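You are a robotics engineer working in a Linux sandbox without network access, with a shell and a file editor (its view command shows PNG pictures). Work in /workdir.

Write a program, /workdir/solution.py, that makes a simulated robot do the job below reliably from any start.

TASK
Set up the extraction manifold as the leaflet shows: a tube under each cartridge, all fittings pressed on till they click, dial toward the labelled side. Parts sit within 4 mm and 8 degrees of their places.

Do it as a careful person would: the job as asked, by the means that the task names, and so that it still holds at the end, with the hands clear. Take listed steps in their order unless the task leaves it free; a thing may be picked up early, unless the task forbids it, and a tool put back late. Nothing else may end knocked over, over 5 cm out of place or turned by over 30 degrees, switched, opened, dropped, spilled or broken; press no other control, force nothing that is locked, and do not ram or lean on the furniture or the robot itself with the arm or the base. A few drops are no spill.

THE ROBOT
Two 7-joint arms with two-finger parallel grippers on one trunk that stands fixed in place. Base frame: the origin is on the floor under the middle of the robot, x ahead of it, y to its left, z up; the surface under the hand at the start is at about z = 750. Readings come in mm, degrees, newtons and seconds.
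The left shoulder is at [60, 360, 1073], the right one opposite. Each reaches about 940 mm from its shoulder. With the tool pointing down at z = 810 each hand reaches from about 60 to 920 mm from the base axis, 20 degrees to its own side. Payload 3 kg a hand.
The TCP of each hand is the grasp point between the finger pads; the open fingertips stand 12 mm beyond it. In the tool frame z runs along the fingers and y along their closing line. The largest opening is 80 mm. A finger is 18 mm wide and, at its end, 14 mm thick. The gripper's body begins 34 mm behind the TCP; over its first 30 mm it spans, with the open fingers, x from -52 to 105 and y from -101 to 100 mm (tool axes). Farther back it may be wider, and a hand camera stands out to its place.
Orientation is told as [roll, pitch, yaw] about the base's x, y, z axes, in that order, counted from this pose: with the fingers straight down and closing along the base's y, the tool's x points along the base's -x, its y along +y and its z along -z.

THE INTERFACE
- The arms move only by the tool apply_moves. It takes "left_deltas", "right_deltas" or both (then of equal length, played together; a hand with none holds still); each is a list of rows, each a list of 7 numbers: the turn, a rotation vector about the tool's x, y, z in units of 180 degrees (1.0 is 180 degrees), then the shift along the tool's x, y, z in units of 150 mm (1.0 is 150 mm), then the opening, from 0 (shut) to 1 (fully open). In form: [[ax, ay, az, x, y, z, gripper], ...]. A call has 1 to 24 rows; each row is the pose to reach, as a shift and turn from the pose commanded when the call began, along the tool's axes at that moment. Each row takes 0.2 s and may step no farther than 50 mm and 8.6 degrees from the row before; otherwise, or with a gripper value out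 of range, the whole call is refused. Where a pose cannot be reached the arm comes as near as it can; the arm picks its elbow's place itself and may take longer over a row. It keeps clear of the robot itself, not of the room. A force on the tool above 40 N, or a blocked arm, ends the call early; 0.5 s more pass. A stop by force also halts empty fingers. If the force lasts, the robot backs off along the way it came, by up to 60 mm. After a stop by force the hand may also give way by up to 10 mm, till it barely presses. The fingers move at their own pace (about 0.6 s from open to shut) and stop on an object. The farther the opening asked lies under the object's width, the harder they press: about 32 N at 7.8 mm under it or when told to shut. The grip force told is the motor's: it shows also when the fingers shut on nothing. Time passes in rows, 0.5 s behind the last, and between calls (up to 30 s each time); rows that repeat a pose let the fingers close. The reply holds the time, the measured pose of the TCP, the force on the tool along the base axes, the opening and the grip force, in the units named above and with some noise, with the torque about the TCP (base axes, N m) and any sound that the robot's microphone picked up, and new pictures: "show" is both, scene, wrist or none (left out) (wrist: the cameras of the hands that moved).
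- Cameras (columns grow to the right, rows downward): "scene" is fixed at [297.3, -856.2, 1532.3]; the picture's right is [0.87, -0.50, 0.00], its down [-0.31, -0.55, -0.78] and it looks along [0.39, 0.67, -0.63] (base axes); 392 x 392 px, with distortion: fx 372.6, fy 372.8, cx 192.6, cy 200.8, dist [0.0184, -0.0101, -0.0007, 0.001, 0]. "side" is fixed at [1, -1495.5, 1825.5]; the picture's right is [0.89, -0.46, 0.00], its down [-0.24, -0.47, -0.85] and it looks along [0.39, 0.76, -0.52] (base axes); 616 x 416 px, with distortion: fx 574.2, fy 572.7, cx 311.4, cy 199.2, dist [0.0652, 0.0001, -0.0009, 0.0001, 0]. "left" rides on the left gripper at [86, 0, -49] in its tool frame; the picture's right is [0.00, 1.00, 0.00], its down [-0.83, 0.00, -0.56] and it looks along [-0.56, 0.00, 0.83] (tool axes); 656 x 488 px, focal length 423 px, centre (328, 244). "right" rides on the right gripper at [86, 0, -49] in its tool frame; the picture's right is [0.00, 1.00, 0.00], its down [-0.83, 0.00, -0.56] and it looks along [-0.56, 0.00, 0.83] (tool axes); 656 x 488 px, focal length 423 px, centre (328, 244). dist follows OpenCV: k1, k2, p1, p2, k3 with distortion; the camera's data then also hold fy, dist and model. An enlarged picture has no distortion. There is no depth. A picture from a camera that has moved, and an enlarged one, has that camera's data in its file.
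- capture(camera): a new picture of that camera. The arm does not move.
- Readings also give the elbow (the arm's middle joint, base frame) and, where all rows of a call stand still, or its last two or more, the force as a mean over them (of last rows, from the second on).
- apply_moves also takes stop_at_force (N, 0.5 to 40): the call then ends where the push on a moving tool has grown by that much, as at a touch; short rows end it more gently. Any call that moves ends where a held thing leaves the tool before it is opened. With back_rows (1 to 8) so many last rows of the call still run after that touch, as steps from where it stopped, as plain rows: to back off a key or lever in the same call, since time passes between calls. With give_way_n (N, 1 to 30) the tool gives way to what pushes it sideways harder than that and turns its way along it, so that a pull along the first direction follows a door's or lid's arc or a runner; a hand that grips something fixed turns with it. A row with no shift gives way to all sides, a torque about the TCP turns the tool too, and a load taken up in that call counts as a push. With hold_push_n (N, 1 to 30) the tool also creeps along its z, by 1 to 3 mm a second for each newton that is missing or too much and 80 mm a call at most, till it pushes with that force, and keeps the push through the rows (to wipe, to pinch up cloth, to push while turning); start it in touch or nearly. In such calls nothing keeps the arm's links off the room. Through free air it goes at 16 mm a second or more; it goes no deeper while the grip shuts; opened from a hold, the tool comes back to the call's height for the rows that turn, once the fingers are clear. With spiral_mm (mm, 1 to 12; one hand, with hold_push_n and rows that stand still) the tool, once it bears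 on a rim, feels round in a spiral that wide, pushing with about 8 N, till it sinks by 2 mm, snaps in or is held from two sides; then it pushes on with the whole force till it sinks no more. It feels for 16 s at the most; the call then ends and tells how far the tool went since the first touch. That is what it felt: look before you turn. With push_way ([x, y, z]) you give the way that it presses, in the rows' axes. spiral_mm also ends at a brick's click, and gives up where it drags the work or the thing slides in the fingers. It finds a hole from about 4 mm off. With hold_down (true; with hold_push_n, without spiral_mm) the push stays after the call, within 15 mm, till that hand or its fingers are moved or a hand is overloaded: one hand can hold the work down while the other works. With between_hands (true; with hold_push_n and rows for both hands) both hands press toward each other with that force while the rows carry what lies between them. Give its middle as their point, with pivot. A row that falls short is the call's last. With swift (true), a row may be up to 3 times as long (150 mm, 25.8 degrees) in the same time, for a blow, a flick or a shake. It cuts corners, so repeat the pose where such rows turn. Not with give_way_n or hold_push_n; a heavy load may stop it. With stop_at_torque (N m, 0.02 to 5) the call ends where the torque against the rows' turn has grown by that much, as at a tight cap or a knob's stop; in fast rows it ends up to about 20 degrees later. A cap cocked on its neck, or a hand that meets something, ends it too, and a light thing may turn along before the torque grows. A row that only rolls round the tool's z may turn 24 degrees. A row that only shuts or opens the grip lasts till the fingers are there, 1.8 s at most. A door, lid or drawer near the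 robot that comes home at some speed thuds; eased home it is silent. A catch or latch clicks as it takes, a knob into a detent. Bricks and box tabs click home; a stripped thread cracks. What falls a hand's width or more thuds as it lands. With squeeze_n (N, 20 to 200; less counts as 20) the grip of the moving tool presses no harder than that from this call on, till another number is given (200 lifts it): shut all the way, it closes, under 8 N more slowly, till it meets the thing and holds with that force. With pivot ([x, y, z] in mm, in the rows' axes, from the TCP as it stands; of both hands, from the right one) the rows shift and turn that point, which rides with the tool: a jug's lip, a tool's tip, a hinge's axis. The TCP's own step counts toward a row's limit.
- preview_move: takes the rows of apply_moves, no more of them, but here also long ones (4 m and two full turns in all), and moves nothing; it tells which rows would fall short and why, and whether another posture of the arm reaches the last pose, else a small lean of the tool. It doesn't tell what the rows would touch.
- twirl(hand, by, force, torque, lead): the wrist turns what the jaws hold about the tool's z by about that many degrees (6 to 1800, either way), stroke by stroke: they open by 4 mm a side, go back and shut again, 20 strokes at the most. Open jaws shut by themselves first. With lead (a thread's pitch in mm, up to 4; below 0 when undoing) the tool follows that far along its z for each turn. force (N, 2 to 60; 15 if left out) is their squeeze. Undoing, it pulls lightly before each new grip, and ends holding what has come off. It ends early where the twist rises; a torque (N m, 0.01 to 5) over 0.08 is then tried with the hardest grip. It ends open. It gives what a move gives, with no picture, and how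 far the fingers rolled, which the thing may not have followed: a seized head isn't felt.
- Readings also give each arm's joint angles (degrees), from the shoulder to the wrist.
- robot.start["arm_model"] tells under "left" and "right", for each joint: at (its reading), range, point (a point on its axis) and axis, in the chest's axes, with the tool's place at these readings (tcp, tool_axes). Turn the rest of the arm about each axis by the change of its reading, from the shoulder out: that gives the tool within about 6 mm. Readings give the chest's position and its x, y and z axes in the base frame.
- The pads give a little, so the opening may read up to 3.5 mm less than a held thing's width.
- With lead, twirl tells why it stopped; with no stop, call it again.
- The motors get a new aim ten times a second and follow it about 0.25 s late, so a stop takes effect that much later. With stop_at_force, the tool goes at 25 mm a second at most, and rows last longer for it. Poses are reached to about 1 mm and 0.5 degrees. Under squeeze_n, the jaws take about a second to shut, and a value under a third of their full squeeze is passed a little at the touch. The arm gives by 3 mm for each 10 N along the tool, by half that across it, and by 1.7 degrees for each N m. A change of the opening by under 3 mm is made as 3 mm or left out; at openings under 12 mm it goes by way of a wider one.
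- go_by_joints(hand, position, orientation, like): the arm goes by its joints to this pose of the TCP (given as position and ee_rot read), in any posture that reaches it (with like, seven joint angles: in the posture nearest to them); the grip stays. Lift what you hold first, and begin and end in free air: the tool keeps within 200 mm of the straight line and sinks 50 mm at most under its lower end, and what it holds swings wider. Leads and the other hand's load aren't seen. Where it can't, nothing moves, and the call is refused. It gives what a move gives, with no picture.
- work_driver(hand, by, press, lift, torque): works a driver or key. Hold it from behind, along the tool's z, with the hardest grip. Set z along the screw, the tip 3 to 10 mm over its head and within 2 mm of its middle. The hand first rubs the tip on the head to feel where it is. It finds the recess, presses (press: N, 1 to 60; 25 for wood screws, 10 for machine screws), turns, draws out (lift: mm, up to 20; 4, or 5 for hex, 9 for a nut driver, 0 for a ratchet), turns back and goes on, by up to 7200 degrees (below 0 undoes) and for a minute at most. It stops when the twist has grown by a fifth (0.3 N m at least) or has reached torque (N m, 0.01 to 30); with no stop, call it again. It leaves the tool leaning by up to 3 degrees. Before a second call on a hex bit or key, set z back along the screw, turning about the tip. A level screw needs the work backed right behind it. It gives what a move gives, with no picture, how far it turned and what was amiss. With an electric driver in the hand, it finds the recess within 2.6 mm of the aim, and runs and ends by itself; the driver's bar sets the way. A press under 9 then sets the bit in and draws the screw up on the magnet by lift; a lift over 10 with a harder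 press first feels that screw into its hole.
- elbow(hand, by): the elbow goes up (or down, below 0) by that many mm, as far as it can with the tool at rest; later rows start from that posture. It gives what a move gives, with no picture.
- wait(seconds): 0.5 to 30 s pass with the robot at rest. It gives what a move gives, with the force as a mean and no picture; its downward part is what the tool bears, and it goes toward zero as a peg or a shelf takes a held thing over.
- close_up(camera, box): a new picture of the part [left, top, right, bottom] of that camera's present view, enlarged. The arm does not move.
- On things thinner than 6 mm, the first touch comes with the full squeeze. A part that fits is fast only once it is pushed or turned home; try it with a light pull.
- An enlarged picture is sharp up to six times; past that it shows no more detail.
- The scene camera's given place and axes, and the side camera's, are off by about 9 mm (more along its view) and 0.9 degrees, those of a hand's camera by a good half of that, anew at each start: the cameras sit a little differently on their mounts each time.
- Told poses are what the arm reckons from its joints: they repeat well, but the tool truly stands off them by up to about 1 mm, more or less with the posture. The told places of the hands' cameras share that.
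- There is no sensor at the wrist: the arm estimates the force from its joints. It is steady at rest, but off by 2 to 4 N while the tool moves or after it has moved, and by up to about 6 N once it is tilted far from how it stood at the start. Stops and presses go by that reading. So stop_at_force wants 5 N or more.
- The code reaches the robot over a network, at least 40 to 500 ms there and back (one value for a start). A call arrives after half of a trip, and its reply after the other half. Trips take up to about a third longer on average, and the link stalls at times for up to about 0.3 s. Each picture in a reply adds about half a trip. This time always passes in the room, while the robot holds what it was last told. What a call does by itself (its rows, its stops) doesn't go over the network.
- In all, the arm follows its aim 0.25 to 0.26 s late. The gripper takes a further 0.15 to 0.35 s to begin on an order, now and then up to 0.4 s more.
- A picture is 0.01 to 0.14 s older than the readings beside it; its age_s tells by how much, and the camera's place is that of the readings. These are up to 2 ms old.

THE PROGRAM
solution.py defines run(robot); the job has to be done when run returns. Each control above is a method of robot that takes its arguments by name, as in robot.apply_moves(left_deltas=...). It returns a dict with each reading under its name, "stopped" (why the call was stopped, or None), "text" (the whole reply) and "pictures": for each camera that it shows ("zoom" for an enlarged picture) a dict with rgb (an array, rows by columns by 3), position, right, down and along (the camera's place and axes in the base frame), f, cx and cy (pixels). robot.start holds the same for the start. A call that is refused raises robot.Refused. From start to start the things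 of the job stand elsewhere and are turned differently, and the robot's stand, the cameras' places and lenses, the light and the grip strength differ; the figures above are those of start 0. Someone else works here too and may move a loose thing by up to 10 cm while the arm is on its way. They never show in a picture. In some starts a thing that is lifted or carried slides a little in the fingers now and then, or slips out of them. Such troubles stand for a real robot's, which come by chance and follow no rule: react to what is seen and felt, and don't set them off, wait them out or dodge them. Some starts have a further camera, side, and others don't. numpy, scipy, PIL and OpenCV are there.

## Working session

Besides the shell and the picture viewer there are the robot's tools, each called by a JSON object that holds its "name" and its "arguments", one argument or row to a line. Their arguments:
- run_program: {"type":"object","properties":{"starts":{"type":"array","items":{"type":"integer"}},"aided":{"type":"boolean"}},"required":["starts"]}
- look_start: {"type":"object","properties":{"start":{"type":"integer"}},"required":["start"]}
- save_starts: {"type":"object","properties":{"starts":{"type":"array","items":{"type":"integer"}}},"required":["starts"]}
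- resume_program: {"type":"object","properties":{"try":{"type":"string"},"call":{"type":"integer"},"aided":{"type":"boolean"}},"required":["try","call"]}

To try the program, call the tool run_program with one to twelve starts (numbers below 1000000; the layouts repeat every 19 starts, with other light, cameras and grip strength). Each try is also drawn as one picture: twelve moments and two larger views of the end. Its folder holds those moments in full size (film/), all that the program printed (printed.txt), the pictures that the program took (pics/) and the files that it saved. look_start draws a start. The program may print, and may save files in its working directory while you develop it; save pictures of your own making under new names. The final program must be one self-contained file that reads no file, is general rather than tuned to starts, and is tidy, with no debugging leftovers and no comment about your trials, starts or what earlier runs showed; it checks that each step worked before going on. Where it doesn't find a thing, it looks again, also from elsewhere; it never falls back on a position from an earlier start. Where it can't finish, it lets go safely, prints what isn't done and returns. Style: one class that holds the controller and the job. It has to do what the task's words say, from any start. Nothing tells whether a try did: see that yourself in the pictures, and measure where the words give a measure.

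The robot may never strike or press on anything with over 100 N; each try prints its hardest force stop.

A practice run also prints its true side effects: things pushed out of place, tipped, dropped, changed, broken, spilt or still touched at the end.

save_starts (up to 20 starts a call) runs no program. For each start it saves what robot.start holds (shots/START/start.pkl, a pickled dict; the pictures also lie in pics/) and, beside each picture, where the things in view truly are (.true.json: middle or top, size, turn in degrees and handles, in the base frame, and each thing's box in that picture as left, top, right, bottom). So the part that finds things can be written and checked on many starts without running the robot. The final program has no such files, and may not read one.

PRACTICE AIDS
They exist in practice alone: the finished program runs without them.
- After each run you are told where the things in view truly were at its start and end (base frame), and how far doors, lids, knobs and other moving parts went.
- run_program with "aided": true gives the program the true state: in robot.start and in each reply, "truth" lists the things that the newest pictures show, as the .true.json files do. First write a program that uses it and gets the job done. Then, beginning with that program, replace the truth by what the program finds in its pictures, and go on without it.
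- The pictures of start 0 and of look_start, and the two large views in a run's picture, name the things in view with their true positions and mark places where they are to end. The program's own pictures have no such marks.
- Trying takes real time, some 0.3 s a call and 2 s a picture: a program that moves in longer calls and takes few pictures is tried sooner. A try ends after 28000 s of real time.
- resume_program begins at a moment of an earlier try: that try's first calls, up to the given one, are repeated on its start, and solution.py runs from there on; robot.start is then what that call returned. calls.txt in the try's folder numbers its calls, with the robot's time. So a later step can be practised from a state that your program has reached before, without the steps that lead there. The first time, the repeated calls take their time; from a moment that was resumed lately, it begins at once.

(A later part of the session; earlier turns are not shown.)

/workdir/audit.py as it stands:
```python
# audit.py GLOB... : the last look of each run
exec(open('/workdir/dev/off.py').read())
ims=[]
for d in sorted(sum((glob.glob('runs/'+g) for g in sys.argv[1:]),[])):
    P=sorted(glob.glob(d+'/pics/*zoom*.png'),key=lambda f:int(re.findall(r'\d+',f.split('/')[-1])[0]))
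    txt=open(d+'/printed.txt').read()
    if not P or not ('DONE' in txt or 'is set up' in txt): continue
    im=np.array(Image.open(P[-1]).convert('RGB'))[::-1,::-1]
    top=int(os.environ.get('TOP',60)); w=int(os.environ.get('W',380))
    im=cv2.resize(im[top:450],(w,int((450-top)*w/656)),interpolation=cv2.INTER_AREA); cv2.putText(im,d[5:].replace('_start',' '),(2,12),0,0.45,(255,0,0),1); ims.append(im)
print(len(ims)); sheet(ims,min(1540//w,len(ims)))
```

```bash
cd /workdir; sleep 200; cat t21.py | head -50; cat o1.txt o2.txt | cut -c1-220 | tail -40
```

```text
exec(open('/workdir/dev/off.py').read())
def tl(T):
    y,p,r=Rotation.from_matrix((T@DOWN)[:3,:3]).as_euler('ZYX',degrees=True); return '%.0f/%.0f'%(y,p)+('r%.0f'%r if abs(r)>8 else '')
def dry(job,verbose):
    out=[]; rng=np.random.default_rng(0)
    while len(job.placed)<len(STEPS) and len(out)<70:
        step=len(job.placed)
        kind,host,seat,depth=STEPS[step]
        host=job.placed.get(host,host)
        try: m=job.plan((kind,host,seat,depth))
        except RuntimeError as e:
            if job.held_by(job.working): out.append('FAIL held '+str(e)); break
            left=[n for n in job.things if kind_of(n)==kind and n not in job.placed.values()]
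            out.append('FAIL '+str(e)+' '+show(inv(job.pose('rack'))@job.pose(left[0]))[:42])
            job.things[left[0]]=(host,seat); job.placed[step]=left[0]; continue
        a=job.pose(m.name)@m.grip.take; b=job.pose(m.host)@m.seat@m.grip.held; job.working=m.hand; tag=''
        if m.way.any():
            n=m.act.args[0]; job.things[m.name]=(m.hand,inv(m.grip.held)); job.spent.append(b)
            y,p,r=Rotation.from_matrix((b@DOWN)[:3,:3]).as_euler('ZYX',degrees=True)
            job.state=dict(job.state); job.state[m.hand+'_position']=raised(b,100)[:3,3]; job.state[m.hand+'_ee_rot']=[r,p,y]; job.state[m.hand+'_opening']=m.grip.width-1
            p=job.pose(n); o=min(strokes(kind_of(n),p),key=lambda e:norm(e[0][:3,3]-(job.pose('rack')@m.seat)[:3,3])+norm(e[1]-m.way))[2]
            job.note(n,frame(*(o-carry(p,(0,0,GRIP[kind_of(n)][3]/2)))[:2])@p); tag=' PUSH %s %.0f,%.0f'%(n[:2],*m.way[:2])
        elif m.name=='tank': tag=' DRAW %.0f'%gap(job.pose('tank'),job.pose('rack')@m.seat)[0]; job.note('tank',job.pose('rack')@m.seat); job.drawn=True
        elif not m.depth: job.note(m.name,job.pose('rack')@m.seat)
        else: job.things[m.name]=(m.host,m.seat)
        fin=m.host!='rack'
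        if fin: job.placed[step]=m.name
        out.append('%s%s %s %s>%s%s %.1f%s'%(m.name[:2],m.name[-1] if m.name[-1].isdigit() else '',m.hand[0].upper(),tl(a),tl(b),'' if fin else ' @%.0f,%.0f'%tuple(m.seat[:2,3]),m.cost,tag))
    return len(out),' | '.join(out if verbose else [o for o in out if any(k in o for k in('FAIL','PUSH','DRAW','ga1')) or float(o.split()[-1])>4])
if __name__=='__main__':
  for s in map(int,sys.argv[1:]):
    job=ManifoldJob(SimpleNamespace(start=pickle.load(open(f'dev/sv{s}.pkl','rb'))[1])); job.things=pickle.load(open(f'dev/th{s}.pkl','rb'))
    t0=time.time(); r=dry(job,len(sys.argv)<3)
    print(s,'rack %.0f,%.0f'%tuple(job.pose('rack')[:2,3]),'t %.0f'%(time.time()-t0),*r,flush=True)
0 rack 662,-16 t 49 38 ta R 86/-0>86/-0 @83,-189 0.1 DRAW 26 | tu3 R 30/-25>-79/-25 5.4 | ga1 R -176/16r16>-86/15r16 @134,2 13.6 | ga1 R 88/8r-15>-152/8r-15 @134,2 3.9 | ga1 R -150/8>-4/8 1.6
1 rack 662,-115 t 39 36 tu5 R 45/-25>-45/-25 @139,-40 21.2 PUSH st -42,-11 | tu5 R -45/-25>-45/-25 @103,-57 14.2 PUSH st -42,0 | st5 R -160/40>90/41 @-80,-112 5.6 | ta R 90/0>90/0 @97,-197 0.1 DRAW 10 | ga1 R -90/-0>30/-
2 rack 560,-16 t 24 31 pl1 R 5/-20>65/-20 @-65,218 4.6 | st2 L 59/20>-1/20 @-80,112 4.4 | ga1 R -0/8>-1/8 0.8
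3 rack 564,35 t 39 32 ga1 L -90/-0>-60/0 @134,2 1.2 | ga1 R 30/8>1/8 0.9
4 rack 462,-16 t 31 32 st3 L -15/-20>-15/-20 @-86,-202 4.9 | ca3 R 135/0>75/-0 @32,251 2.1 PUSH ca -61,0 | ga1 R -4/15r-16>-4/15r-16 1.4
5 rack 513,84 t 23 32 pl1 R -7/-20>-127/-20 @-67,-190 4.8 | ca5 L 56/20>-104/19 @-67,7 4.5 | ga1 L -2/8r-15>-6/8r-15 3.2
10 rack 562,-66 t 41 40 tu5 R 45/-8>105/-8 @135,-36 18.0 PUSH ca -42,0 | tu5 R 105/-8>75/-8 @97,-36 12.8 PUSH ca -42,0 | tu5 R 75/-8>-15/-8 @59,-36 8.9 PUSH ca -42,0 | tu5 R -15/-8>45/-8 @6,-199 5.6 PUSH st -13,47 | ca3 
11 rack 513,34 t 30 34 tu5 L -60/-0>-30/-0 @47,-85 3.7 PUSH st -42,0 | ga1 R -2/8r-15>-3/8r-15 2.3
12 rack 462,83 t 32 36 tu5 L -60/0>-30/-0 @86,-33 11.5 PUSH st -40,-23 | tu5 L -45/-0>180/-0 @46,-201 5.0 PUSH st -44,25 | ga1 L -4/15r-15>-7/15r-16 1.6
13 rack 563,-16 t 26 33 pl1 L 91/20>-29/20 @-72,15 4.1 | ga1 R -0/8>2/8 0.9
14 rack 663,36 t 70 42 tu5 L -60/-16>-60/-16 @137,-35 19.8 PUSH ca -42,0 | tu5 L -60/-16>-30/-16 @99,-35 13.2 PUSH ca -42,0 | tu5 L -30/-16>-30/-16 @61,-35 8.1 PUSH ca -42,0 | ta R 88/-0>88/-0 @73,-206 0.3 DRAW 38 | ga1 
```

```bash
cd /workdir; sleep 170; grep -c . o1.txt o2.txt; grep -o 'FAIL[^|]*' o1.txt o2.txt; pgrep -f t21.py; cp -r src src_029
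```

```text
o1.txt:10
o2.txt:9
```

{"name": "run_program", "arguments": {
  "starts": [178,179,180,181,182,183,184,185,186,187,188,189]
}}

```text
start 178: the program ran to its end; ended at 979 s after 575 calls; force stops 0; side effects: none; picture: runs/029_start178/film.png
truly, at the start (base frame, mm): glass manifold tank middle [720.0, -273.0, 811.0], turned -90.0 degrees; white tube carrier middle [635.0, -558.0, 805.0], turned -88.0 degrees; white manifold lid middle [750.0, -553.0, 775.0], turned -88.0 degrees; amber test tube middle [746.0, 144.0, 804.0], turned -90.0 degrees; amber test tube middle [746.0, 102.0, 804.0], turned -90.0 degrees; amber test tube middle [746.0, 60.0, 804.0], turned -90.0 degrees; amber test tube middle [746.0, 18.0, 804.0], turned -90.0 degrees; amber test tube middle [746.0, -24.0, 804.0], turned -90.0 degrees; blue stopcock middle [673.0, 233.0, 755.0], turned 140.0 degrees; green sorbent cartridge middle [553.0, -25.0, 763.0], turned -172.0 degrees; blue stopcock middle [529.0, 159.0, 755.0], turned -148.0 degrees; green sorbent cartridge middle [550.0, 225.0, 759.0], turned -41.0 degrees; blue stopcock middle [596.0, -266.0, 755.0], turned 101.0 degrees; green sorbent cartridge middle [680.0, 60.0, 792.0], turned -90.0 degrees; blue stopcock middle [613.0, -207.0, 755.0], turned 36.0 degrees; green sorbent cartridge middle [680.0, 18.0, 792.0], turned -90.0 degrees
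truly, at the end (base frame, mm): glass manifold tank middle [721.0, -273.0, 811.0], turned -90.0 degrees; white tube carrier middle [722.0, -285.0, 809.0], turned -90.0 degrees; white manifold lid middle [722.0, -283.0, 885.0], turned -90.0 degrees; amber test tube middle [722.0, -339.0, 812.0], turned -61.0 degrees; amber test tube middle [722.0, -311.0, 812.0], turned -59.0 degrees; amber test tube middle [722.0, -260.0, 812.0], turned 136.0 degrees; amber test tube middle [723.0, -232.0, 812.0], turned -75.0 degrees; amber test tube middle [723.0, -204.0, 812.0], turned -74.0 degrees; blue stopcock middle [719.0, -336.0, 903.0], turned -90.0 degrees; green sorbent cartridge middle [722.0, -258.0, 950.0], turned -125.0 degrees; blue stopcock middle [719.0, -308.0, 903.0], turned -89.0 degrees; green sorbent cartridge middle [722.0, -307.0, 950.0], turned 28.0 degrees; blue stopcock middle [718.0, -230.0, 902.0], turned -89.0 degrees; green sorbent cartridge middle [722.0, -335.0, 950.0], turned -61.0 degrees; blue stopcock middle [718.0, -202.0, 903.0], turned -90.0 degrees; green sorbent cartridge middle [722.0, -230.0, 950.0], turned -106.0 degrees
TROUBLE step 0 call 54 a thing has slipped out of the jaws
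DONE t978

start 179: the program ran to its end; ended at 996 s after 604 calls; force stops 0; side effects: none; picture: runs/029_start179/film.png
truly, at the start (base frame, mm): glass manifold tank middle [770.0, -250.0, 811.0], turned -90.0 degrees; white tube carrier middle [661.0, -550.0, 805.0], turned -92.0 degrees; white manifold lid middle [776.0, -555.0, 775.0], turned -92.0 degrees; amber test tube middle [796.0, 144.0, 804.0], turned -90.0 degrees; amber test tube middle [796.0, 102.0, 804.0], turned -90.0 degrees; amber test tube middle [796.0, 60.0, 804.0], turned -90.0 degrees; amber test tube middle [796.0, 18.0, 804.0], turned -90.0 degrees; amber test tube middle [796.0, -24.0, 804.0], turned -90.0 degrees; blue stopcock middle [559.0, 95.0, 755.0], turned 129.0 degrees; green sorbent cartridge middle [629.0, -211.0, 759.0], turned 63.0 degrees; blue stopcock middle [647.0, -307.0, 755.0], turned 17.0 degrees; green sorbent cartridge middle [755.0, 208.0, 759.0], turned 151.0 degrees; blue stopcock middle [593.0, -42.0, 755.0], turned 75.0 degrees; green sorbent cartridge middle [730.0, 60.0, 792.0], turned -90.0 degrees; blue stopcock middle [685.0, 198.0, 755.0], turned -148.0 degrees; green sorbent cartridge middle [730.0, 18.0, 792.0], turned -90.0 degrees
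truly, at the end (base frame, mm): glass manifold tank middle [754.0, -253.0, 811.0], turned -90.0 degrees; white tube carrier middle [753.0, -266.0, 809.0], turned -90.0 degrees; white manifold lid middle [756.0, -265.0, 885.0], turned -90.0 degrees; amber test tube middle [753.0, -320.0, 812.0], turned -15.0 degrees; amber test tube middle [753.0, -292.0, 812.0], turned -44.0 degrees; amber test tube middle [754.0, -240.0, 812.0], turned 151.0 degrees; amber test tube middle [753.0, -214.0, 812.0], turned -45.0 degrees; amber test tube middle [753.0, -185.0, 812.0], turned -60.0 degrees; blue stopcock middle [752.0, -318.0, 902.0], turned -90.0 degrees; green sorbent cartridge middle [755.0, -317.0, 950.0], turned -168.0 degrees; blue stopcock middle [752.0, -184.0, 902.0], turned -90.0 degrees; green sorbent cartridge middle [755.0, -290.0, 950.0], turned 176.0 degrees; blue stopcock middle [752.0, -290.0, 902.0], turned -90.0 degrees; green sorbent cartridge middle [756.0, -240.0, 950.0], turned -89.0 degrees; blue stopcock middle [752.0, -212.0, 902.0], turned -90.0 degrees; green sorbent cartridge middle [756.0, -212.0, 950.0], turned -106.0 degrees
DONE t996

start 180: the program ran to its end; ended at 1384 s after 643 calls; force stops 0; side effects: none; picture: runs/029_start180/film.png
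truly, at the start (base frame, mm): glass manifold tank middle [668.0, -291.0, 811.0], turned -93.0 degrees; white tube carrier middle [582.0, -645.0, 805.0], turned -71.0 degrees; white manifold lid middle [691.0, -607.0, 775.0], turned -71.0 degrees; amber test tube middle [696.0, 94.0, 804.0], turned -90.0 degrees; amber test tube middle [696.0, 52.0, 804.0], turned -90.0 degrees; amber test tube middle [696.0, 10.0, 804.0], turned -90.0 degrees; amber test tube middle [696.0, -32.0, 804.0], turned -90.0 degrees; amber test tube middle [696.0, -74.0, 804.0], turned -90.0 degrees; blue stopcock middle [646.0, 182.0, 755.0], turned -161.0 degrees; green sorbent cartridge middle [509.0, -31.0, 763.0], turned 70.0 degrees; blue stopcock middle [582.0, 149.0, 755.0], turned -47.0 degrees; green sorbent cartridge middle [502.0, 122.0, 759.0], turned 21.0 degrees; blue stopcock middle [495.0, -51.0, 755.0], turned -91.0 degrees; green sorbent cartridge middle [630.0, 10.0, 792.0], turned -90.0 degrees; blue stopcock middle [478.0, -106.0, 755.0], turned 157.0 degrees; green sorbent cartridge middle [630.0, -32.0, 792.0], turned -90.0 degrees
truly, at the end (base frame, mm): glass manifold tank middle [669.0, -291.0, 811.0], turned -93.0 degrees; white tube carrier middle [669.0, -303.0, 809.0], turned -93.0 degrees; white manifold lid middle [670.0, -301.0, 885.0], turned -93.0 degrees; amber test tube middle [666.0, -357.0, 812.0], turned -79.0 degrees; amber test tube middle [668.0, -328.0, 812.0], turned -78.0 degrees; amber test tube middle [671.0, -278.0, 812.0], turned -93.0 degrees; amber test tube middle [673.0, -251.0, 812.0], turned -79.0 degrees; amber test tube middle [674.0, -224.0, 812.0], turned -79.0 degrees; blue stopcock middle [669.0, -248.0, 902.0],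 turned -91.0 degrees; green sorbent cartridge middle [671.0, -276.0, 950.0], turned -81.0 degrees; blue stopcock middle [665.0, -326.0, 903.0], turned -93.0 degrees; green sorbent cartridge middle [669.0, -326.0, 950.0], turned 146.0 degrees; blue stopcock middle [664.0, -354.0, 902.0], turned -94.0 degrees; green sorbent cartridge middle [667.0, -354.0, 950.0], turned -66.0 degrees; blue stopcock middle [668.0, -276.0, 902.0], turned -93.0 degrees; green sorbent cartridge middle [673.0, -248.0, 950.0], turned -108.0 degrees
DONE t1384

start 181: the program ran to its end; ended at 1239 s after 718 calls; force stops 0; side effects: none; picture: runs/029_start181/film.png
truly, at the start (base frame, mm): glass manifold tank middle [667.0, -257.0, 811.0], turned -81.0 degrees; white tube carrier middle [586.0, -568.0, 805.0], turned -85.0 degrees; white manifold lid middle [700.0, -558.0, 775.0], turned -85.0 degrees; amber test tube middle [696.0, 144.0, 804.0], turned -90.0 degrees; amber test tube middle [696.0, 102.0, 804.0], turned -90.0 degrees; amber test tube middle [696.0, 60.0, 804.0], turned -90.0 degrees; amber test tube middle [696.0, 18.0, 804.0], turned -90.0 degrees; amber test tube middle [696.0, -24.0, 804.0], turned -90.0 degrees; blue stopcock middle [474.0, 43.0, 755.0], turned -148.0 degrees; green sorbent cartridge middle [479.0, -154.0, 759.0], turned 1.0 degrees; blue stopcock middle [498.0, -239.0, 755.0], turned 18.0 degrees; green sorbent cartridge middle [647.0, -102.0, 759.0], turned -2.0 degrees; blue stopcock middle [563.0, -234.0, 755.0], turned 54.0 degrees; green sorbent cartridge middle [630.0, 60.0, 792.0], turned -90.0 degrees; blue stopcock middle [541.0, -120.0, 755.0], turned 160.0 degrees; green sorbent cartridge middle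 [630.0, 18.0, 792.0], turned -90.0 degrees
truly, at the end (base frame, mm): glass manifold tank middle [668.0, -257.0, 811.0], turned -82.0 degrees; white tube carrier middle [670.0, -269.0, 809.0], turned -81.0 degrees; white manifold lid middle [671.0, -268.0, 885.0], turned -82.0 degrees; amber test tube middle [678.0, -321.0, 812.0], turned -37.0 degrees; amber test tube middle [674.0, -294.0, 812.0], turned -66.0 degrees; amber test tube middle [666.0, -243.0, 812.0], turned 129.0 degrees; amber test tube middle [662.0, -217.0, 812.0], turned -66.0 degrees; amber test tube middle [658.0, -189.0, 812.0], turned -67.0 degrees; blue stopcock middle [656.0, -188.0, 902.0], turned -81.0 degrees; green sorbent cartridge middle [668.0, -243.0, 950.0], turned 147.0 degrees; blue stopcock middle [671.0, -293.0, 903.0], turned -80.0 degrees; green sorbent cartridge middle [675.0, -292.0, 950.0], turned 117.0 degrees; blue stopcock middle [660.0, -216.0, 903.0], turned -82.0 degrees; green sorbent cartridge middle [679.0, -320.0, 950.0], turned -98.0 degrees; blue stopcock middle [664.0, -243.0, 903.0], turned -84.0 degrees; green sorbent cartridge middle [663.0, -215.0, 950.0], turned -98.0 degrees
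TROUBLE step 8 call 273 the hand met something on its way to the stopcock
DONE t1239

start 182: the program ran to its end; ended at 1273 s after 596 calls; force stops 0; side effects: none; picture: runs/029_start182/film.png
truly, at the start (base frame, mm): glass manifold tank middle [618.0, -150.0, 811.0], turned -91.0 degrees; white tube carrier middle [531.0, -450.0, 805.0], turned -90.0 degrees; white manifold lid middle [645.0, -451.0, 775.0], turned -90.0 degrees; amber test tube middle [646.0, 244.0, 804.0], turned -90.0 degrees; amber test tube middle [646.0, 202.0, 804.0], turned -90.0 degrees; amber test tube middle [646.0, 160.0, 804.0], turned -90.0 degrees; amber test tube middle [646.0, 118.0, 804.0], turned -90.0 degrees; amber test tube middle [646.0, 76.0, 804.0], turned -90.0 degrees; blue stopcock middle [445.0, 190.0, 755.0], turned -44.0 degrees; green sorbent cartridge middle [617.0, 324.0, 759.0], turned -25.0 degrees; blue stopcock middle [434.0, 8.0, 755.0], turned 113.0 degrees; green sorbent cartridge middle [556.0, 297.0, 759.0], turned 135.0 degrees; blue stopcock middle [467.0, -155.0, 755.0], turned -173.0 degrees; green sorbent cartridge middle [580.0, 160.0, 792.0], turned -90.0 degrees; blue stopcock middle [529.0, -48.0, 755.0], turned 69.0 degrees; green sorbent cartridge middle [580.0, 118.0, 792.0], turned -90.0 degrees
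truly, at the end (base frame, mm): glass manifold tank middle [618.0, -150.0, 811.0], turned -91.0 degrees; white tube carrier middle [618.0, -160.0, 809.0], turned -91.0 degrees; white manifold lid middle [619.0, -160.0, 885.0], turned -91.0 degrees; amber test tube middle [617.0, -212.0, 812.0], turned -76.0 degrees; amber test tube middle [617.0, -185.0, 812.0], turned -62.0 degrees; amber test tube middle [619.0, -135.0, 812.0], turned -138.0 degrees; amber test tube middle [618.0, -107.0, 812.0], turned -91.0 degrees; amber test tube middle [619.0, -79.0, 812.0], turned -76.0 degrees; blue stopcock middle [615.0, -185.0, 903.0], turned -92.0 degrees; green sorbent cartridge middle [618.0, -185.0, 950.0], turned 13.0 degrees; blue stopcock middle [614.0, -213.0, 903.0], turned -93.0 degrees; green sorbent cartridge middle [619.0, -136.0, 950.0], turned 27.0 degrees; blue stopcock middle [617.0, -79.0, 903.0], turned -92.0 degrees; green sorbent cartridge middle [618.0, -213.0, 950.0], turned -156.0 degrees; blue stopcock middle [616.0, -135.0, 902.0], turned -92.0 degrees; green sorbent cartridge middle [620.0, -107.0, 950.0], turned -110.0 degrees
TROUBLE step 0 call 69 a thing has slipped out of the jaws
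DONE t1273

start 183: the program ran to its end; ended at 1159 s after 701 calls; force stops 1, the hardest at 40 N; side effects: none; picture: runs/029_start183/film.png
truly, at the start (base frame, mm): glass manifold tank middle [575.0, -106.0, 811.0], turned -93.0 degrees; white tube carrier middle [483.0, -391.0, 805.0], turned -90.0 degrees; white manifold lid middle [598.0, -392.0, 775.0], turned -90.0 degrees; amber test tube middle [596.0, 294.0, 804.0], turned -90.0 degrees; amber test tube middle [596.0, 252.0, 804.0], turned -90.0 degrees; amber test tube middle [596.0, 210.0, 804.0], turned -90.0 degrees; amber test tube middle [596.0, 168.0, 804.0], turned -90.0 degrees; amber test tube middle [596.0, 126.0, 804.0], turned -90.0 degrees; blue stopcock middle [382.0, 210.0, 755.0], turned 67.0 degrees; green sorbent cartridge middle [378.0, -31.0, 759.0], turned -72.0 degrees; blue stopcock middle [522.0, 32.0, 755.0], turned -91.0 degrees; green sorbent cartridge middle [385.0, 308.0, 759.0], turned 90.0 degrees; blue stopcock middle [418.0, 180.0, 757.0], turned -171.0 degrees; green sorbent cartridge middle [530.0, 210.0, 792.0], turned -90.0 degrees; blue stopcock middle [482.0, -100.0, 755.0], turned 103.0 degrees; green sorbent cartridge middle [530.0, 168.0, 792.0], turned -90.0 degrees
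truly, at the end (base frame, mm): glass manifold tank middle [575.0, -106.0, 811.0], turned -93.0 degrees; white tube carrier middle [575.0, -118.0, 809.0], turned -93.0 degrees; white manifold lid middle [576.0, -117.0, 885.0], turned -93.0 degrees; amber test tube middle [572.0, -170.0, 812.0], turned -92.0 degrees; amber test tube middle [574.0, -142.0, 812.0], turned -137.0 degrees; amber test tube middle [576.0, -92.0, 812.0], turned -108.0 degrees; amber test tube middle [577.0, -65.0, 812.0], turned -93.0 degrees; amber test tube middle [579.0, -37.0, 812.0], turned -93.0 degrees; blue stopcock middle [570.0, -170.0, 902.0], turned -92.0 degrees; green sorbent cartridge middle [577.0, -92.0, 950.0], turned 158.0 degrees; blue stopcock middle [576.0, -36.0, 902.0], turned -94.0 degrees; green sorbent cartridge middle [575.0, -142.0, 950.0], turned 56.0 degrees; blue stopcock middle [571.0, -142.0, 903.0], turned -95.0 degrees; green sorbent cartridge middle [573.0, -170.0, 950.0], turned -137.0 degrees; blue stopcock middle [575.0, -64.0, 902.0], turned -93.0 degrees; green sorbent cartridge middle [578.0, -64.0, 950.0], turned -96.0 degrees
TROUBLE step 6 call 253 a thing has slipped out of the jaws
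TROUBLE step 8 call 329 the stopcock does not go in
DONE t1159

start 184: the program ran to its end; ended at 435 s after 211 calls; force stops 0; side effects: none; picture: runs/029_start184/film.png
truly, at the start (base frame, mm): glass manifold tank middle [674.0, -219.0, 811.0], turned -88.0 degrees; white tube carrier middle [588.0, -498.0, 805.0], turned -94.0 degrees; white manifold lid middle [703.0, -505.0, 775.0], turned -94.0 degrees; amber test tube middle [696.0, 194.0, 804.0], turned -90.0 degrees; amber test tube middle [696.0, 152.0, 804.0], turned -90.0 degrees; amber test tube middle [696.0, 110.0, 804.0], turned -90.0 degrees; amber test tube middle [696.0, 68.0, 804.0], turned -90.0 degrees; amber test tube middle [696.0, 26.0, 804.0], turned -90.0 degrees; blue stopcock middle [512.0, -98.0, 755.0], turned 178.0 degrees; green sorbent cartridge middle [508.0, -195.0, 759.0], turned -97.0 degrees; blue stopcock middle [498.0, -10.0, 755.0], turned 47.0 degrees; green sorbent cartridge middle [499.0, 83.0, 759.0], turned -106.0 degrees; blue stopcock middle [479.0, -63.0, 755.0], turned 24.0 degrees; green sorbent cartridge middle [630.0, 110.0, 792.0], turned -90.0 degrees; blue stopcock middle [485.0, 168.0, 755.0], turned 28.0 degrees; green sorbent cartridge middle [630.0, 68.0, 792.0], turned -90.0 degrees
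truly, at the end (base frame, mm): glass manifold tank middle [749.0, -226.0, 811.0], turned -89.0 degrees; white tube carrier middle [750.0, -237.0, 809.0], turned -89.0 degrees; white manifold lid middle [703.0, -505.0, 775.0], turned -94.0 degrees; amber test tube middle [696.0, 194.0, 804.0], turned -90.0 degrees; amber test tube middle [696.0, 152.0, 804.0], turned -90.0 degrees; amber test tube middle [696.0, 110.0, 804.0], turned -90.0 degrees; amber test tube middle [696.0, 68.0, 804.0], turned -90.0 degrees; amber test tube middle [696.0, 26.0, 804.0], turned -90.0 degrees; blue stopcock middle [512.0, -98.0, 755.0], turned 178.0 degrees; green sorbent cartridge middle [508.0, -195.0, 759.0], turned -97.0 degrees; blue stopcock middle [498.0, -10.0, 755.0], turned 47.0 degrees; green sorbent cartridge middle [499.0, 83.0, 759.0], turned -106.0 degrees; blue stopcock middle [479.0, -63.0, 755.0], turned 24.0 degrees; green sorbent cartridge middle [630.0, 110.0, 792.0], turned -90.0 degrees; blue stopcock middle [485.0, 168.0, 755.0], turned 28.0 degrees; green sorbent cartridge middle [630.0, 68.0, 792.0], turned -90.0 degrees
TROUBLE step 0 call 40 the tank is not where it was
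TROUBLE step 1 call 90 no tube can be reached
TROUBLE step 1 call 104 no tube can be reached
TROUBLE step 1 call 118 no tube can be reached
TROUBLE step 1 call 136 no tube can be reached
TROUBLE step 1 call 154 no tube can be reached
TROUBLE step 1 call 172 no tube can be reached
TROUBLE step 1 call 190 no tube can be reached
TROUBLE step 1 call 208 no tube can be reached
FAILED gave up step 1 t434

start 185: the program ran to its end; ended at 1534 s after 709 calls; force stops 0; side effects: none; picture: runs/029_start185/film.png
truly, at the start (base frame, mm): glass manifold tank middle [772.0, -152.0, 811.0], turned -92.0 degrees; white tube carrier middle [687.0, -478.0, 805.0], turned -68.0 degrees; white manifold lid middle [794.0, -435.0, 775.0], turned -68.0 degrees; amber test tube middle [796.0, 244.0, 804.0], turned -90.0 degrees; amber test tube middle [796.0, 202.0, 804.0], turned -90.0 degrees; amber test tube middle [796.0, 160.0, 804.0], turned -90.0 degrees; amber test tube middle [796.0, 118.0, 804.0], turned -90.0 degrees; amber test tube middle [796.0, 76.0, 804.0], turned -90.0 degrees; blue stopcock middle [709.0, 312.0, 755.0], turned -177.0 degrees; green sorbent cartridge middle [616.0, 250.0, 759.0], turned -106.0 degrees; blue stopcock middle [641.0, 344.0, 755.0], turned 148.0 degrees; green sorbent cartridge middle [747.0, -1.0, 759.0], turned -114.0 degrees; blue stopcock middle [655.0, -28.0, 755.0], turned -1.0 degrees; green sorbent cartridge middle [730.0, 160.0, 792.0], turned -90.0 degrees; blue stopcock middle [626.0, -172.0, 755.0], turned 46.0 degrees; green sorbent cartridge middle [730.0, 118.0, 792.0], turned -90.0 degrees
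truly, at the end (base frame, mm): glass manifold tank middle [737.0, -160.0, 811.0], turned -92.0 degrees; white tube carrier middle [738.0, -172.0, 809.0], turned -92.0 degrees; white manifold lid middle [738.0, -170.0, 885.0], turned -92.0 degrees; amber test tube middle [736.0, -226.0, 812.0], turned -108.0 degrees; amber test tube middle [737.0, -198.0, 812.0], turned -77.0 degrees; amber test tube middle [738.0, -146.0, 812.0], turned -76.0 degrees; amber test tube middle [739.0, -119.0, 812.0], turned -107.0 degrees; amber test tube middle [740.0, -91.0, 812.0], turned -106.0 degrees; blue stopcock middle [734.0, -195.0, 903.0], turned -93.0 degrees; green sorbent cartridge middle [736.0, -223.0, 950.0], turned 130.0 degrees; blue stopcock middle [733.0, -223.0, 902.0], turned -93.0 degrees; green sorbent cartridge middle [739.0, -145.0, 950.0], turned 86.0 degrees; blue stopcock middle [736.0, -117.0, 902.0], turned -93.0 degrees; green sorbent cartridge middle [737.0, -195.0, 950.0], turned -118.0 degrees; blue stopcock middle [737.0, -89.0, 902.0], turned -90.0 degrees; green sorbent cartridge middle [739.0, -117.0, 950.0], turned -93.0 degrees
DONE t1534

start 186: the program ran to its end; ended at 1025 s after 533 calls; force stops 0; side effects: none; picture: runs/029_start186/film.png
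truly, at the start (base frame, mm): glass manifold tank middle [624.0, -101.0, 811.0], turned -96.0 degrees; white tube carrier middle [533.0, -401.0, 805.0], turned -81.0 degrees; white manifold lid middle [646.0, -382.0, 775.0], turned -81.0 degrees; amber test tube middle [646.0, 294.0, 804.0], turned -90.0 degrees; amber test tube middle [646.0, 252.0, 804.0], turned -90.0 degrees; amber test tube middle [646.0, 210.0, 804.0], turned -90.0 degrees; amber test tube middle [646.0, 168.0, 804.0], turned -90.0 degrees; amber test tube middle [646.0, 126.0, 804.0], turned -90.0 degrees; blue stopcock middle [505.0, -28.0, 755.0], turned -38.0 degrees; green sorbent cartridge middle [400.0, 271.0, 757.0], turned 103.0 degrees; blue stopcock middle [412.0, 93.0, 755.0], turned -15.0 degrees; green sorbent cartridge middle [582.0, 360.0, 759.0], turned -21.0 degrees; blue stopcock middle [443.0, -82.0, 755.0], turned 155.0 degrees; green sorbent cartridge middle [580.0, 210.0, 792.0], turned -90.0 degrees; blue stopcock middle [510.0, -200.0, 755.0], turned 63.0 degrees; green sorbent cartridge middle [580.0, 168.0, 792.0], turned -90.0 degrees
truly, at the end (base frame, mm): glass manifold tank middle [625.0, -102.0, 811.0], turned -96.0 degrees; white tube carrier middle [625.0, -113.0, 809.0], turned -96.0 degrees; white manifold lid middle [625.0, -114.0, 885.0], turned -96.0 degrees; amber test tube middle [620.0, -165.0, 812.0], turned -140.0 degrees; amber test tube middle [623.0, -137.0, 812.0], turned -140.0 degrees; amber test tube middle [628.0, -87.0, 812.0], turned -111.0 degrees; amber test tube middle [631.0, -61.0, 812.0], turned -95.0 degrees; amber test tube middle [632.0, -32.0, 812.0], turned -96.0 degrees; blue stopcock middle [624.0, -89.0, 902.0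], turned -96.0 degrees; green sorbent cartridge middle [627.0, -89.0, 950.0], turned -114.0 degrees; blue stopcock middle [619.0, -138.0, 903.0], turned -96.0 degrees; green sorbent cartridge middle [622.0, -139.0, 950.0], turned 70.0 degrees; blue stopcock middle [616.0, -166.0, 903.0], turned -96.0 degrees; green sorbent cartridge middle [620.0, -167.0, 950.0], turned -157.0 degrees; blue stopcock middle [629.0, -33.0, 903.0], turned -97.0 degrees; green sorbent cartridge middle [630.0, -61.0, 950.0], turned -124.0 degrees
DONE t1025

start 187: the program ran to its end; ended at 1196 s after 617 calls; force stops 0; side effects: none; picture: runs/029_start187/film.png
truly, at the start (base frame, mm): glass manifold tank middle [620.0, -250.0, 811.0], turned -90.0 degrees; white tube carrier middle [525.0, -578.0, 805.0], turned -70.0 degrees; white manifold lid middle [634.0, -539.0, 775.0], turned -70.0 degrees; amber test tube middle [646.0, 144.0, 804.0], turned -90.0 degrees; amber test tube middle [646.0, 102.0, 804.0], turned -90.0 degrees; amber test tube middle [646.0, 60.0, 804.0], turned -90.0 degrees; amber test tube middle [646.0, 18.0, 804.0], turned -90.0 degrees; amber test tube middle [646.0, -24.0, 804.0], turned -90.0 degrees; blue stopcock middle [504.0, -122.0, 755.0], turned -171.0 degrees; green sorbent cartridge middle [466.0, -177.0, 759.0], turned 13.0 degrees; blue stopcock middle [504.0, 213.0, 755.0], turned -5.0 degrees; green sorbent cartridge middle [437.0, -89.0, 759.0], turned -114.0 degrees; blue stopcock middle [603.0, -111.0, 755.0], turned -81.0 degrees; green sorbent cartridge middle [580.0, 60.0, 792.0], turned -90.0 degrees; blue stopcock middle [451.0, -295.0, 755.0], turned 11.0 degrees; green sorbent cartridge middle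 [580.0, 18.0, 792.0], turned -90.0 degrees
truly, at the end (base frame, mm): glass manifold tank middle [620.0, -250.0, 811.0], turned -90.0 degrees; white tube carrier middle [619.0, -263.0, 809.0], turned -90.0 degrees; white manifold lid middle [621.0, -260.0, 885.0], turned -90.0 degrees; amber test tube middle [619.0, -317.0, 812.0], turned -91.0 degrees; amber test tube middle [618.0, -288.0, 812.0], turned -90.0 degrees; amber test tube middle [618.0, -237.0, 812.0], turned -91.0 degrees; amber test tube middle [619.0, -210.0, 812.0], turned -74.0 degrees; amber test tube middle [618.0, -181.0, 812.0], turned -76.0 degrees; blue stopcock middle [617.0, -235.0, 902.0], turned -93.0 degrees; green sorbent cartridge middle [621.0, -235.0, 950.0], turned -126.0 degrees; blue stopcock middle [617.0, -313.0, 902.0], turned -87.0 degrees; green sorbent cartridge middle [621.0, -285.0, 950.0], turned 84.0 degrees; blue stopcock middle [618.0, -179.0, 902.0], turned -89.0 degrees; green sorbent cartridge middle [621.0, -313.0, 950.0], turned -60.0 degrees; blue stopcock middle [618.0, -207.0, 902.0], turned -91.0 degrees; green sorbent cartridge middle [621.0, -207.0, 950.0], turned -108.0 degrees
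TROUBLE step 6 call 212 a thing has slipped out of the jaws
DONE t1196

start 188: the program ran to its end; ended at 1150 s after 562 calls; force stops 0; side effects: none; picture: runs/029_start188/film.png
truly, at the start (base frame, mm): glass manifold tank middle [718.0, -231.0, 811.0], turned -92.0 degrees; white tube carrier middle [620.0, -553.0, 805.0], turned -89.0 degrees; white manifold lid middle [735.0, -551.0, 775.0], turned -89.0 degrees; amber test tube middle [746.0, 144.0, 804.0], turned -90.0 degrees; amber test tube middle [746.0, 102.0, 804.0], turned -90.0 degrees; amber test tube middle [746.0, 60.0, 804.0], turned -90.0 degrees; amber test tube middle [746.0, 18.0, 804.0], turned -90.0 degrees; amber test tube middle [746.0, -24.0, 804.0], turned -90.0 degrees; blue stopcock middle [694.0, 226.0, 755.0], turned 2.0 degrees; green sorbent cartridge middle [535.0, 138.0, 759.0], turned -80.0 degrees; blue stopcock middle [532.0, -78.0, 755.0], turned 128.0 degrees; green sorbent cartridge middle [592.0, -213.0, 759.0], turned 24.0 degrees; blue stopcock middle [590.0, 199.0, 755.0], turned 89.0 degrees; green sorbent cartridge middle [680.0, 60.0, 792.0], turned -90.0 degrees; blue stopcock middle [528.0, 56.0, 755.0], turned -56.0 degrees; green sorbent cartridge middle [680.0, 18.0, 792.0], turned -90.0 degrees
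truly, at the end (base frame, mm): glass manifold tank middle [718.0, -231.0, 811.0], turned -92.0 degrees; white tube carrier middle [719.0, -244.0, 809.0], turned -92.0 degrees; white manifold lid middle [719.0, -241.0, 885.0], turned -92.0 degrees; amber test tube middle [718.0, -297.0, 812.0], turned -62.0 degrees; amber test tube middle [718.0, -269.0, 812.0], turned -61.0 degrees; amber test tube middle [720.0, -218.0, 812.0], turned 133.0 degrees; amber test tube middle [721.0, -191.0, 812.0], turned -77.0 degrees; amber test tube middle [722.0, -163.0, 812.0], turned -76.0 degrees; blue stopcock middle [714.0, -294.0, 902.0], turned -91.0 degrees; green sorbent cartridge middle [719.0, -266.0, 950.0], turned 42.0 degrees; blue stopcock middle [716.0, -216.0, 902.0], turned -92.0 degrees; green sorbent cartridge middle [717.0, -294.0, 950.0], turned 177.0 degrees; blue stopcock middle [715.0, -266.0, 902.0], turned -93.0 degrees; green sorbent cartridge middle [720.0, -216.0, 950.0], turned -66.0 degrees; blue stopcock middle [718.0, -160.0, 902.0], turned -92.0 degrees; green sorbent cartridge middle [721.0, -188.0, 950.0], turned -110.0 degrees
DONE t1150

start 189: the program ran to its end; ended at 1355 s after 699 calls; force stops 0; side effects: none; picture: runs/029_start189/film.png
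truly, at the start (base frame, mm): glass manifold tank middle [773.0, -207.0, 811.0], turned -89.0 degrees; white tube carrier middle [687.0, -484.0, 805.0], turned -89.0 degrees; white manifold lid middle [802.0, -482.0, 775.0], turned -89.0 degrees; amber test tube middle [796.0, 194.0, 804.0], turned -90.0 degrees; amber test tube middle [796.0, 152.0, 804.0], turned -90.0 degrees; amber test tube middle [796.0, 110.0, 804.0], turned -90.0 degrees; amber test tube middle [796.0, 68.0, 804.0], turned -90.0 degrees; amber test tube middle [796.0, 26.0, 804.0], turned -90.0 degrees; blue stopcock middle [592.0, 147.0, 755.0], turned -9.0 degrees; green sorbent cartridge middle [737.0, 288.0, 759.0], turned -162.0 degrees; blue stopcock middle [567.0, 257.0, 755.0], turned -176.0 degrees; green sorbent cartridge middle [672.0, -82.0, 759.0], turned -165.0 degrees; blue stopcock middle [579.0, -42.0, 755.0], turned 52.0 degrees; green sorbent cartridge middle [730.0, 110.0, 792.0], turned -90.0 degrees; blue stopcock middle [670.0, -153.0, 755.0], turned -46.0 degrees; green sorbent cartridge middle [730.0, 68.0, 792.0], turned -90.0 degrees
truly, at the end (base frame, mm): glass manifold tank middle [749.0, -211.0, 811.0], turned -89.0 degrees; white tube carrier middle [750.0, -224.0, 809.0], turned -89.0 degrees; white manifold lid middle [750.0, -223.0, 885.0], turned -89.0 degrees; amber test tube middle [750.0, -278.0, 812.0], turned -74.0 degrees; amber test tube middle [749.0, -249.0, 812.0], turned -75.0 degrees; amber test tube middle [750.0, -198.0, 812.0], turned 166.0 degrees; amber test tube middle [749.0, -172.0, 812.0], turned -43.0 degrees; amber test tube middle [749.0, -144.0, 812.0], turned -59.0 degrees; blue stopcock middle [746.0, -170.0, 902.0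], turned -88.0 degrees; green sorbent cartridge middle [750.0, -248.0, 950.0], turned 162.0 degrees; blue stopcock middle [746.0, -198.0, 902.0], turned -88.0 degrees; green sorbent cartridge middle [750.0, -198.0, 950.0], turned -165.0 degrees; blue stopcock middle [748.0, -276.0, 903.0], turned -88.0 degrees; green sorbent cartridge middle [751.0, -275.0, 950.0], turned -89.0 degrees; blue stopcock middle [745.0, -142.0, 903.0], turned -91.0 degrees; green sorbent cartridge middle [749.0, -170.0, 950.0], turned -105.0 degrees
TROUBLE step 9 call 316 the stopcock is not where it should be
TROUBLE step 10 call 379 a thing has slipped out of the jaws
DONE t1355
```

```bash
cd /workdir; export OMP_NUM_THREADS=1; python audit.py '029_*'; cut -c1-170 runs/029_start184/log.txt | head -100
```

```text
11
   #1 t1 l apply n2 {'swift': True} p[ 459.6  150.  1111.7] F[ 1.   0.4 -0.5] o80.0 g0  
   #4 t4 l apply n6 {'swift': True} p[ 542.9  314.2 1066.1] F[ 0.2 -0.2  0.7] o80.0 g0  
   #7 t7 l apply n7 {'swift': True} p[ 612.7  109.7 1045.5] F[-1.1 -1.3  0.6] o80.0 g0  
   #10 t10 l apply n6 {'swift': True} p[ 545.8   21.2 1058.8] F[-0.7  0.5 -0.8] o80.0 g0  
   #13 t13 l apply n6 {'swift': True} p[481.6  90.3 943.5] F[-0.4  0.1 -0.7] o80.0 g0  
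   #16 t38 l apply n18 {'swift': True} p[ 247.8  659.2 1097.4] F[-0.6 -0.9  0.6] o80.0 g0  
  found {'tube': 5, 'cartridge': 5, 'stopcock': 5, 'plug': 1, 'gauge': 1, 'rack': 1, 'tank': 1, 'lid': 1, 'carrier': 1}
MOVE call 16 t38 step 0: stopcock 4 right 25/0>-164/-0 to rack [-101.6  264.     6. ] cost 3.1 
   #17 t41 r apply n2 {'swift': True} p[ 476.  -279.3 1018.4] F[ 1.9 -1.1  1.6] o28.7 g0  
      joints [ 14.6   0.1   5.8 126.7   0.2  53.1  -5.4] asked [ 20.6   0.2  -0.1 126.6   0.   53.2  -5. ]
   #18 t44 r go_by n0  p[ 555.2 -175.4 1017.8] F[1.9 1.1 0.6] o28.7 g0  
   #19 t45 r apply n5 {'swift': True} p[ 554.8 -175.9  823.3] F[-0.3 -1.1  0.8] o28.7 g0  
  fit v20 stopcock 0.86 d[-0.3  0.6  0.1] r[-0.5 -0.9  0. ]
   #21 t47 r apply n3  p[ 553.8 -175.   787.8] F[ 0.5 -1.8 -0.6] o28.7 g0  
   #22 t49 r apply n5 {'stop_at_force': 10} p[ 554.6 -174.9  762.9] F[ 0.8 -2.3  0. ] o28.7 g0  
   #23 t50 r apply n1  p[ 554.6 -174.8  762.9] F[ 0.7 -1.9  0. ] o10.4 g31  
   #24 t56 r apply n24 {'swift': True} p[555.9 146.9 810.9] F[ 1.2  0.1 -0.6] o10.4 g31  
   #25 t60 r apply n11 {'swift': True} p[494.5 258.7 779.6] F[1.1 0.9 1.6] o10.4 g31  
   #26 t61 r apply n4 {'stop_at_force': 8} p[497.5 258.6 763.8] F[ 1.  -0.1  2.7] o10.4 g31  
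   #27 t62 r apply n1  p[497.5 258.6 763.8] F[ 1.1 -0.1  2.8] o32.5 g0  
   #28 t64 r apply n4  p[497.4 257.9 808.1] F[ 1.7 -1.1  0.1] o32.5 g0  
  fit v29 stopcock 0.82 d[-2.1 -5.8  0.2] r[24.2  7.7  2.4]
MOVE call 29 t64 step 0: carrier right -4/0>2/0 to tank [0. 0. 8.] cost 0.2 
   #30 t67 r apply n6 {'swift': True} p[ 495.6  258.2 1018.8] F[ 1.1  0.1 -1.4] o24.4 g0  
      joints [ 19.    1.2   2.4 126.7  -2.7  46.5  21.6] asked [ 21.2   1.4   0.3 126.6  -2.7  46.6  21.5]
   #31 t71 r go_by n0  p[ 574.  -162.9 1018.5] F[ 2.1  2.5 -0.2] o24.4 g0  
   #32 t73 r apply n3 {'swift': True} p[ 574.6 -162.2  899.7] F[1.9 0.2 1.3] o24.4 g0  
  fit v33 tank 0.70 d[0.1 0.4 0. ] r[ 0.  -0.   0.1]
   #34 t76 r apply n11 {'swift': True} p[ 588.4 -497.4  904.5] F[-0.5 -0.2 -0.7] o24.4 g0  
  fit v35 carrier 0.76 d[0.7 0.3 0. ] r[ 0.  -0.   0.1]
   #36 t78 r apply n3  p[ 589.  -497.   868.4] F[1.5 0.3 1.8] o24.4 g0  
   #37 t80 r apply n5 {'stop_at_force': 10} p[ 589.6 -496.3  845. ] F[0.9 1.4 2.3] o24.4 g0  
   #38 t81 r apply n1  p[ 589.5 -496.3  845.1] F[0.9 1.5 2.4] o13.9 g30  
   #39 t86 r apply n22 {'swift': True} p[ 677.  -229.8  980.8] F[-0.1  1.  -1.1] o13.9 g31  
  fit v40 carrier 0.79 d[ 0.2 -0.2 -0.6] r[-0.  -0.2  0.2]
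  fit v40 tank 0.00 d[-0.  0.  0.] r[0. 0. 0.]
TROUBLE step 0 call 40 the tank is not where it was
   #41 t88 r apply n1  p[ 676.9 -230.   980.7] F[ 0.   1.1 -1.5] o13.9 g31  
   #42 t92 r apply n18 {'swift': True} p[ 589.6 -497.1  954.2] F[0.9 0.6 1.1] o13.9 g31  
   #43 t98 r apply n21 {'stop_at_force': 6} p[ 589.  -496.9  845.1] F[1.5 0.6 2.6] o13.9 g31  
   #44 t100 r apply n1  p[ 589.1 -496.8  844. ] F[2.  1.  1.4] o36.8 g0  
   #45 t101 r apply n4  p[ 588.9 -496.5  888.7] F[ 1.5  0.8 -2.4] o36.8 g0  
   #46 t105 r apply n15 {'swift': True} p[ 251.3 -681.2 1102.1] F[ 0.  -1.4 -0.5] o36.8 g0  
   #47 t108 l apply n9 {'swift': True} p[ 459.3  184.9 1129.7] F[-1.5 -0.3 -0.8] o80.0 g0  
   #50 t112 l apply n5 {'swift': True} p[ 539.8  359.7 1090.6] F[-0.9  1.9 -1.2] o80.0 g0  
   #53 t114 l apply n5 {'swift': True} p[ 594.6  115.  1070.3] F[-0.3  1.  -1.1] o80.0 g0  
   #56 t118 l apply n10 {'swift': True} p[ 550.7   61.9 1068.9] F[-1.9  0.3 -0.6] o80.0 g0  
   #59 t121 l apply n7 {'swift': True} p[476.2 113.1 962.7] F[-0.3 -0.3 -0.9] o80.0 g0  
   #62 t132 l apply n17 {'swift': True} p[ 249.2  659.6 1102.4] F[0.3 0.3 0.3] o80.0 g0  
  found {'tube': 5, 'cartridge': 5, 'stopcock': 5, 'plug': 1, 'gauge': 1, 'rack': 1, 'tank': 1, 'lid': 1, 'carrier': 1}
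MOVE call 62 t132 step 0: tank right 91/0>91/0 to rack [ 186.4 -221.1   -0. ] cost 0.1 
   #63 t134 r apply n2 {'swift': True} p[ 473.2 -252.5 1020.1] F[ 1.3 -1.8 -0.2] o15.1 g0  
      joints [ 19.1  14.5  -0.9 108.7  -1.6  51.4  18.6] asked [ 19.1  14.5  -0.8 108.7  -2.   51.3  18.7]
   #64 t137 r go_by n0  p[ 662.3 -165.3 1019.7] F[2.4 0.8 1.8] o15.1 g0  
   #65 t138 r apply n3 {'swift': True} p[ 661.8 -164.9  900.6] F[0.6 0.9 1.4] o15.1 g0  
  fit v66 tank 0.70 d[0.3 1.  0. ] r[ 0.  -0.   0.1]
   #67 t142 r apply n13 {'swift': True} p[ 717.7 -233.5  926.8] F[ 0.1 -0.1  0.7] o15.1 g0  
   #68 t143 r apply n3  p[ 717.6 -232.9  891.1] F[0.9 1.9 1.7] o15.1 g0  
   #69 t145 r apply n5 {'stop_at_force': 10} p[ 717.9 -233.5  867.5] F[-1.1  1.1  2.6] o15.1 g0  
   #70 t147 r apply n1  p[ 718.5 -233.2  867.7] F[-1.4  0.8  2.4] o5.8 g31  
   #71 t149 r apply n8  p[ 705.1 -236.4  867.7] F[-1.6  1.1  1.4] o6.1 g31  
   #72 t150 r apply n1  p[ 705.2 -236.4  867.8] F[0.2 1.1 1.5] o29.0 g0  
   #73 t152 r apply n4  p[ 704.9 -237.1  912.2] F[ 1.7 -0.2  0.2] o29.0 g0  
MOVE call 73 t152 step 0: carrier right -4/-0>1/-0 to tank [0. 0. 8.] cost 0.1 
   #74 t156 r apply n13 {'swift': True} p[ 650.3 -166.7  901. ] F[ 0.9 -0.3  0. ] o23.8 g0  
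  fit v75 tank 0.72 d[-0.4 -0.7  0. ] r[ 0. -0. -0.]
   #76 t159 r apply n11 {'swift': True} p[ 587.1 -497.7  904.1] F[ 0.6 -0.2 -0.9] o23.8 g0  
  fit v77 carrier 0.81 d[0.2 0.5 0. ] r[ 0. -0.  0.]
   #78 t161 r apply n3  p[ 588.  -496.7  868.7] F[ 2.  -0.9 -0.2] o23.8 g0  
   #79 t163 r apply n5 {'stop_at_force': 10} p[ 588.7 -497.9  843.9] F[ 2.  -0.1  0.9] o23.8 g0  
   #80 t164 r apply n1  p[ 588.7 -497.7  844.1] F[1.6 0.2 0.9] o13.9 g31  
   #81 t170 r apply n23 {'swift': True} p[ 749.4 -235.1  979.8] F[ 0.6  0.4 -0.4] o13.9 g31  
  fit v82 carrier 0.77 d[1.8 0.1 0.2] r[ 0.  -1.1 -0.1]
  fit v82 tank 0.34 d[0.5 0.  0. ] r[ 0. -0.  0.]
   #83 t171 r apply n2  p[ 750.9 -237.1  966.8] F[-0.5  1.7 -1.6] o13.9 g31  
  fit v84 carrier 0.75 d[-0.1 -0.  -0.4] r[0.  0.1 0.1]
  fit v84 tank 0.35 d[0.5 0.  0. ] r[ 0. -0.  0.]
   #85 t173 r apply n3  p[ 750.7 -236.1  958.1] F[-0.6  0.1 -1.4] o13.9 g31  
   #86 t179 r apply n21 {'stop_at_force': 12} p[ 751.1 -236.2  850.8] F[ 0.1 -1.8 -2.7] o13.9 g31  
   #87 t180 r apply n1  p[ 751.2 -236.   848.7] F[-0.2 -2.  -1. ] o13.9 g31  
   #88 t182 r apply n1  p[ 751.4 -236.   847.7] F[ 0.5 -1.9 -0.4] o36.8 g0  
   #89 t183 r apply n4  p[ 751.2 -236.1  892.9] F[1.2 0.7 1.1] o36.8 g0  
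  fit v90 carrier 0.77 d[0.1 0.2 0. ] r[ 0.  -0.  -0.1]
TROUBLE step 1 call 90 no tube can be reached
   #91 t193 r apply n21 {'swift': True} p[ 249.1 -679.8 1099.1] F[ 2.6 -2.1 -0.9] o36.8 g0  
   #92 t196 l apply n10 {'swift': True} p[ 431.4  116.  1134.2] F[-0.3 -0.9 -1.7] o80.0 g0  
   #95 t198 l apply n6 {'swift': True} p[ 525.6  273.3 1077.9] F[-1.5 -0.2  0.2] o80.0 g0  
   #98 t202 l apply n8 {'swift': True} p[ 580.7   95.  1072.5] F[-2.1  1.3 -0.3] o80.0 g0  
   #101 t204 l apply n5 {'swift': True} p[ 520.6  -27.3 1085.1] F[-0.2  0.5 -0.1] o80.0 g0  
   #104 t216 l apply n21 {'swift': True} p[ 253.2  661.7 1101.9] F[0.1 1.  0.2] o80.0 g0  
  found {'tube': 5, 'cartridge': 5, 'stopcock': 5, 'plug': 1, 'gauge': 1, 'rack': 1, 'tank': 1, 'lid': 1, 'carrier': 1}
TROUBLE step 1 call 104 no tube can be reached
   #105 t224 r apply n13 {'swift': True} p[ 250.  -680.8 1099.1] F[ 1.1 -0.7  0.9] o80.0 g0  
   #106 t226 l apply n10 {'swift': True} p[ 459.5  150.  1112.3] F[-1.1  0.1  1. ] o80.0 g0  
   #109 t229 l apply n6 {'swift': True} p[ 542.5  314.2 1065.9] F[-1.  -0.7 -0.2] o80.0 g0  
   #112 t233 l apply n7 {'swift': True} p[ 614.1  111.  1045.3] F[-0.7 -0.3  1.5] o80.0 g0  
   #115 t236 l apply n6 {'swift': True} p[ 545.5   20.4 1059.1] F[-0.6  0.3 -0.3] o80.0 g0  
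   #118 t246 l apply n20 {'swift': True} p[ 249.6  661.  1100.1] F[-0.8  0.5 -0.8] o80.0 g0  
  found {'tube': 5, 'cartridge': 5, 'stopcock': 5, 'plug': 1, 'gauge': 1, 'rack': 1, 'tank': 1, 'lid': 1, 'carrier': 1}
TROUBLE step 1 call 118 no tube can be reached
```

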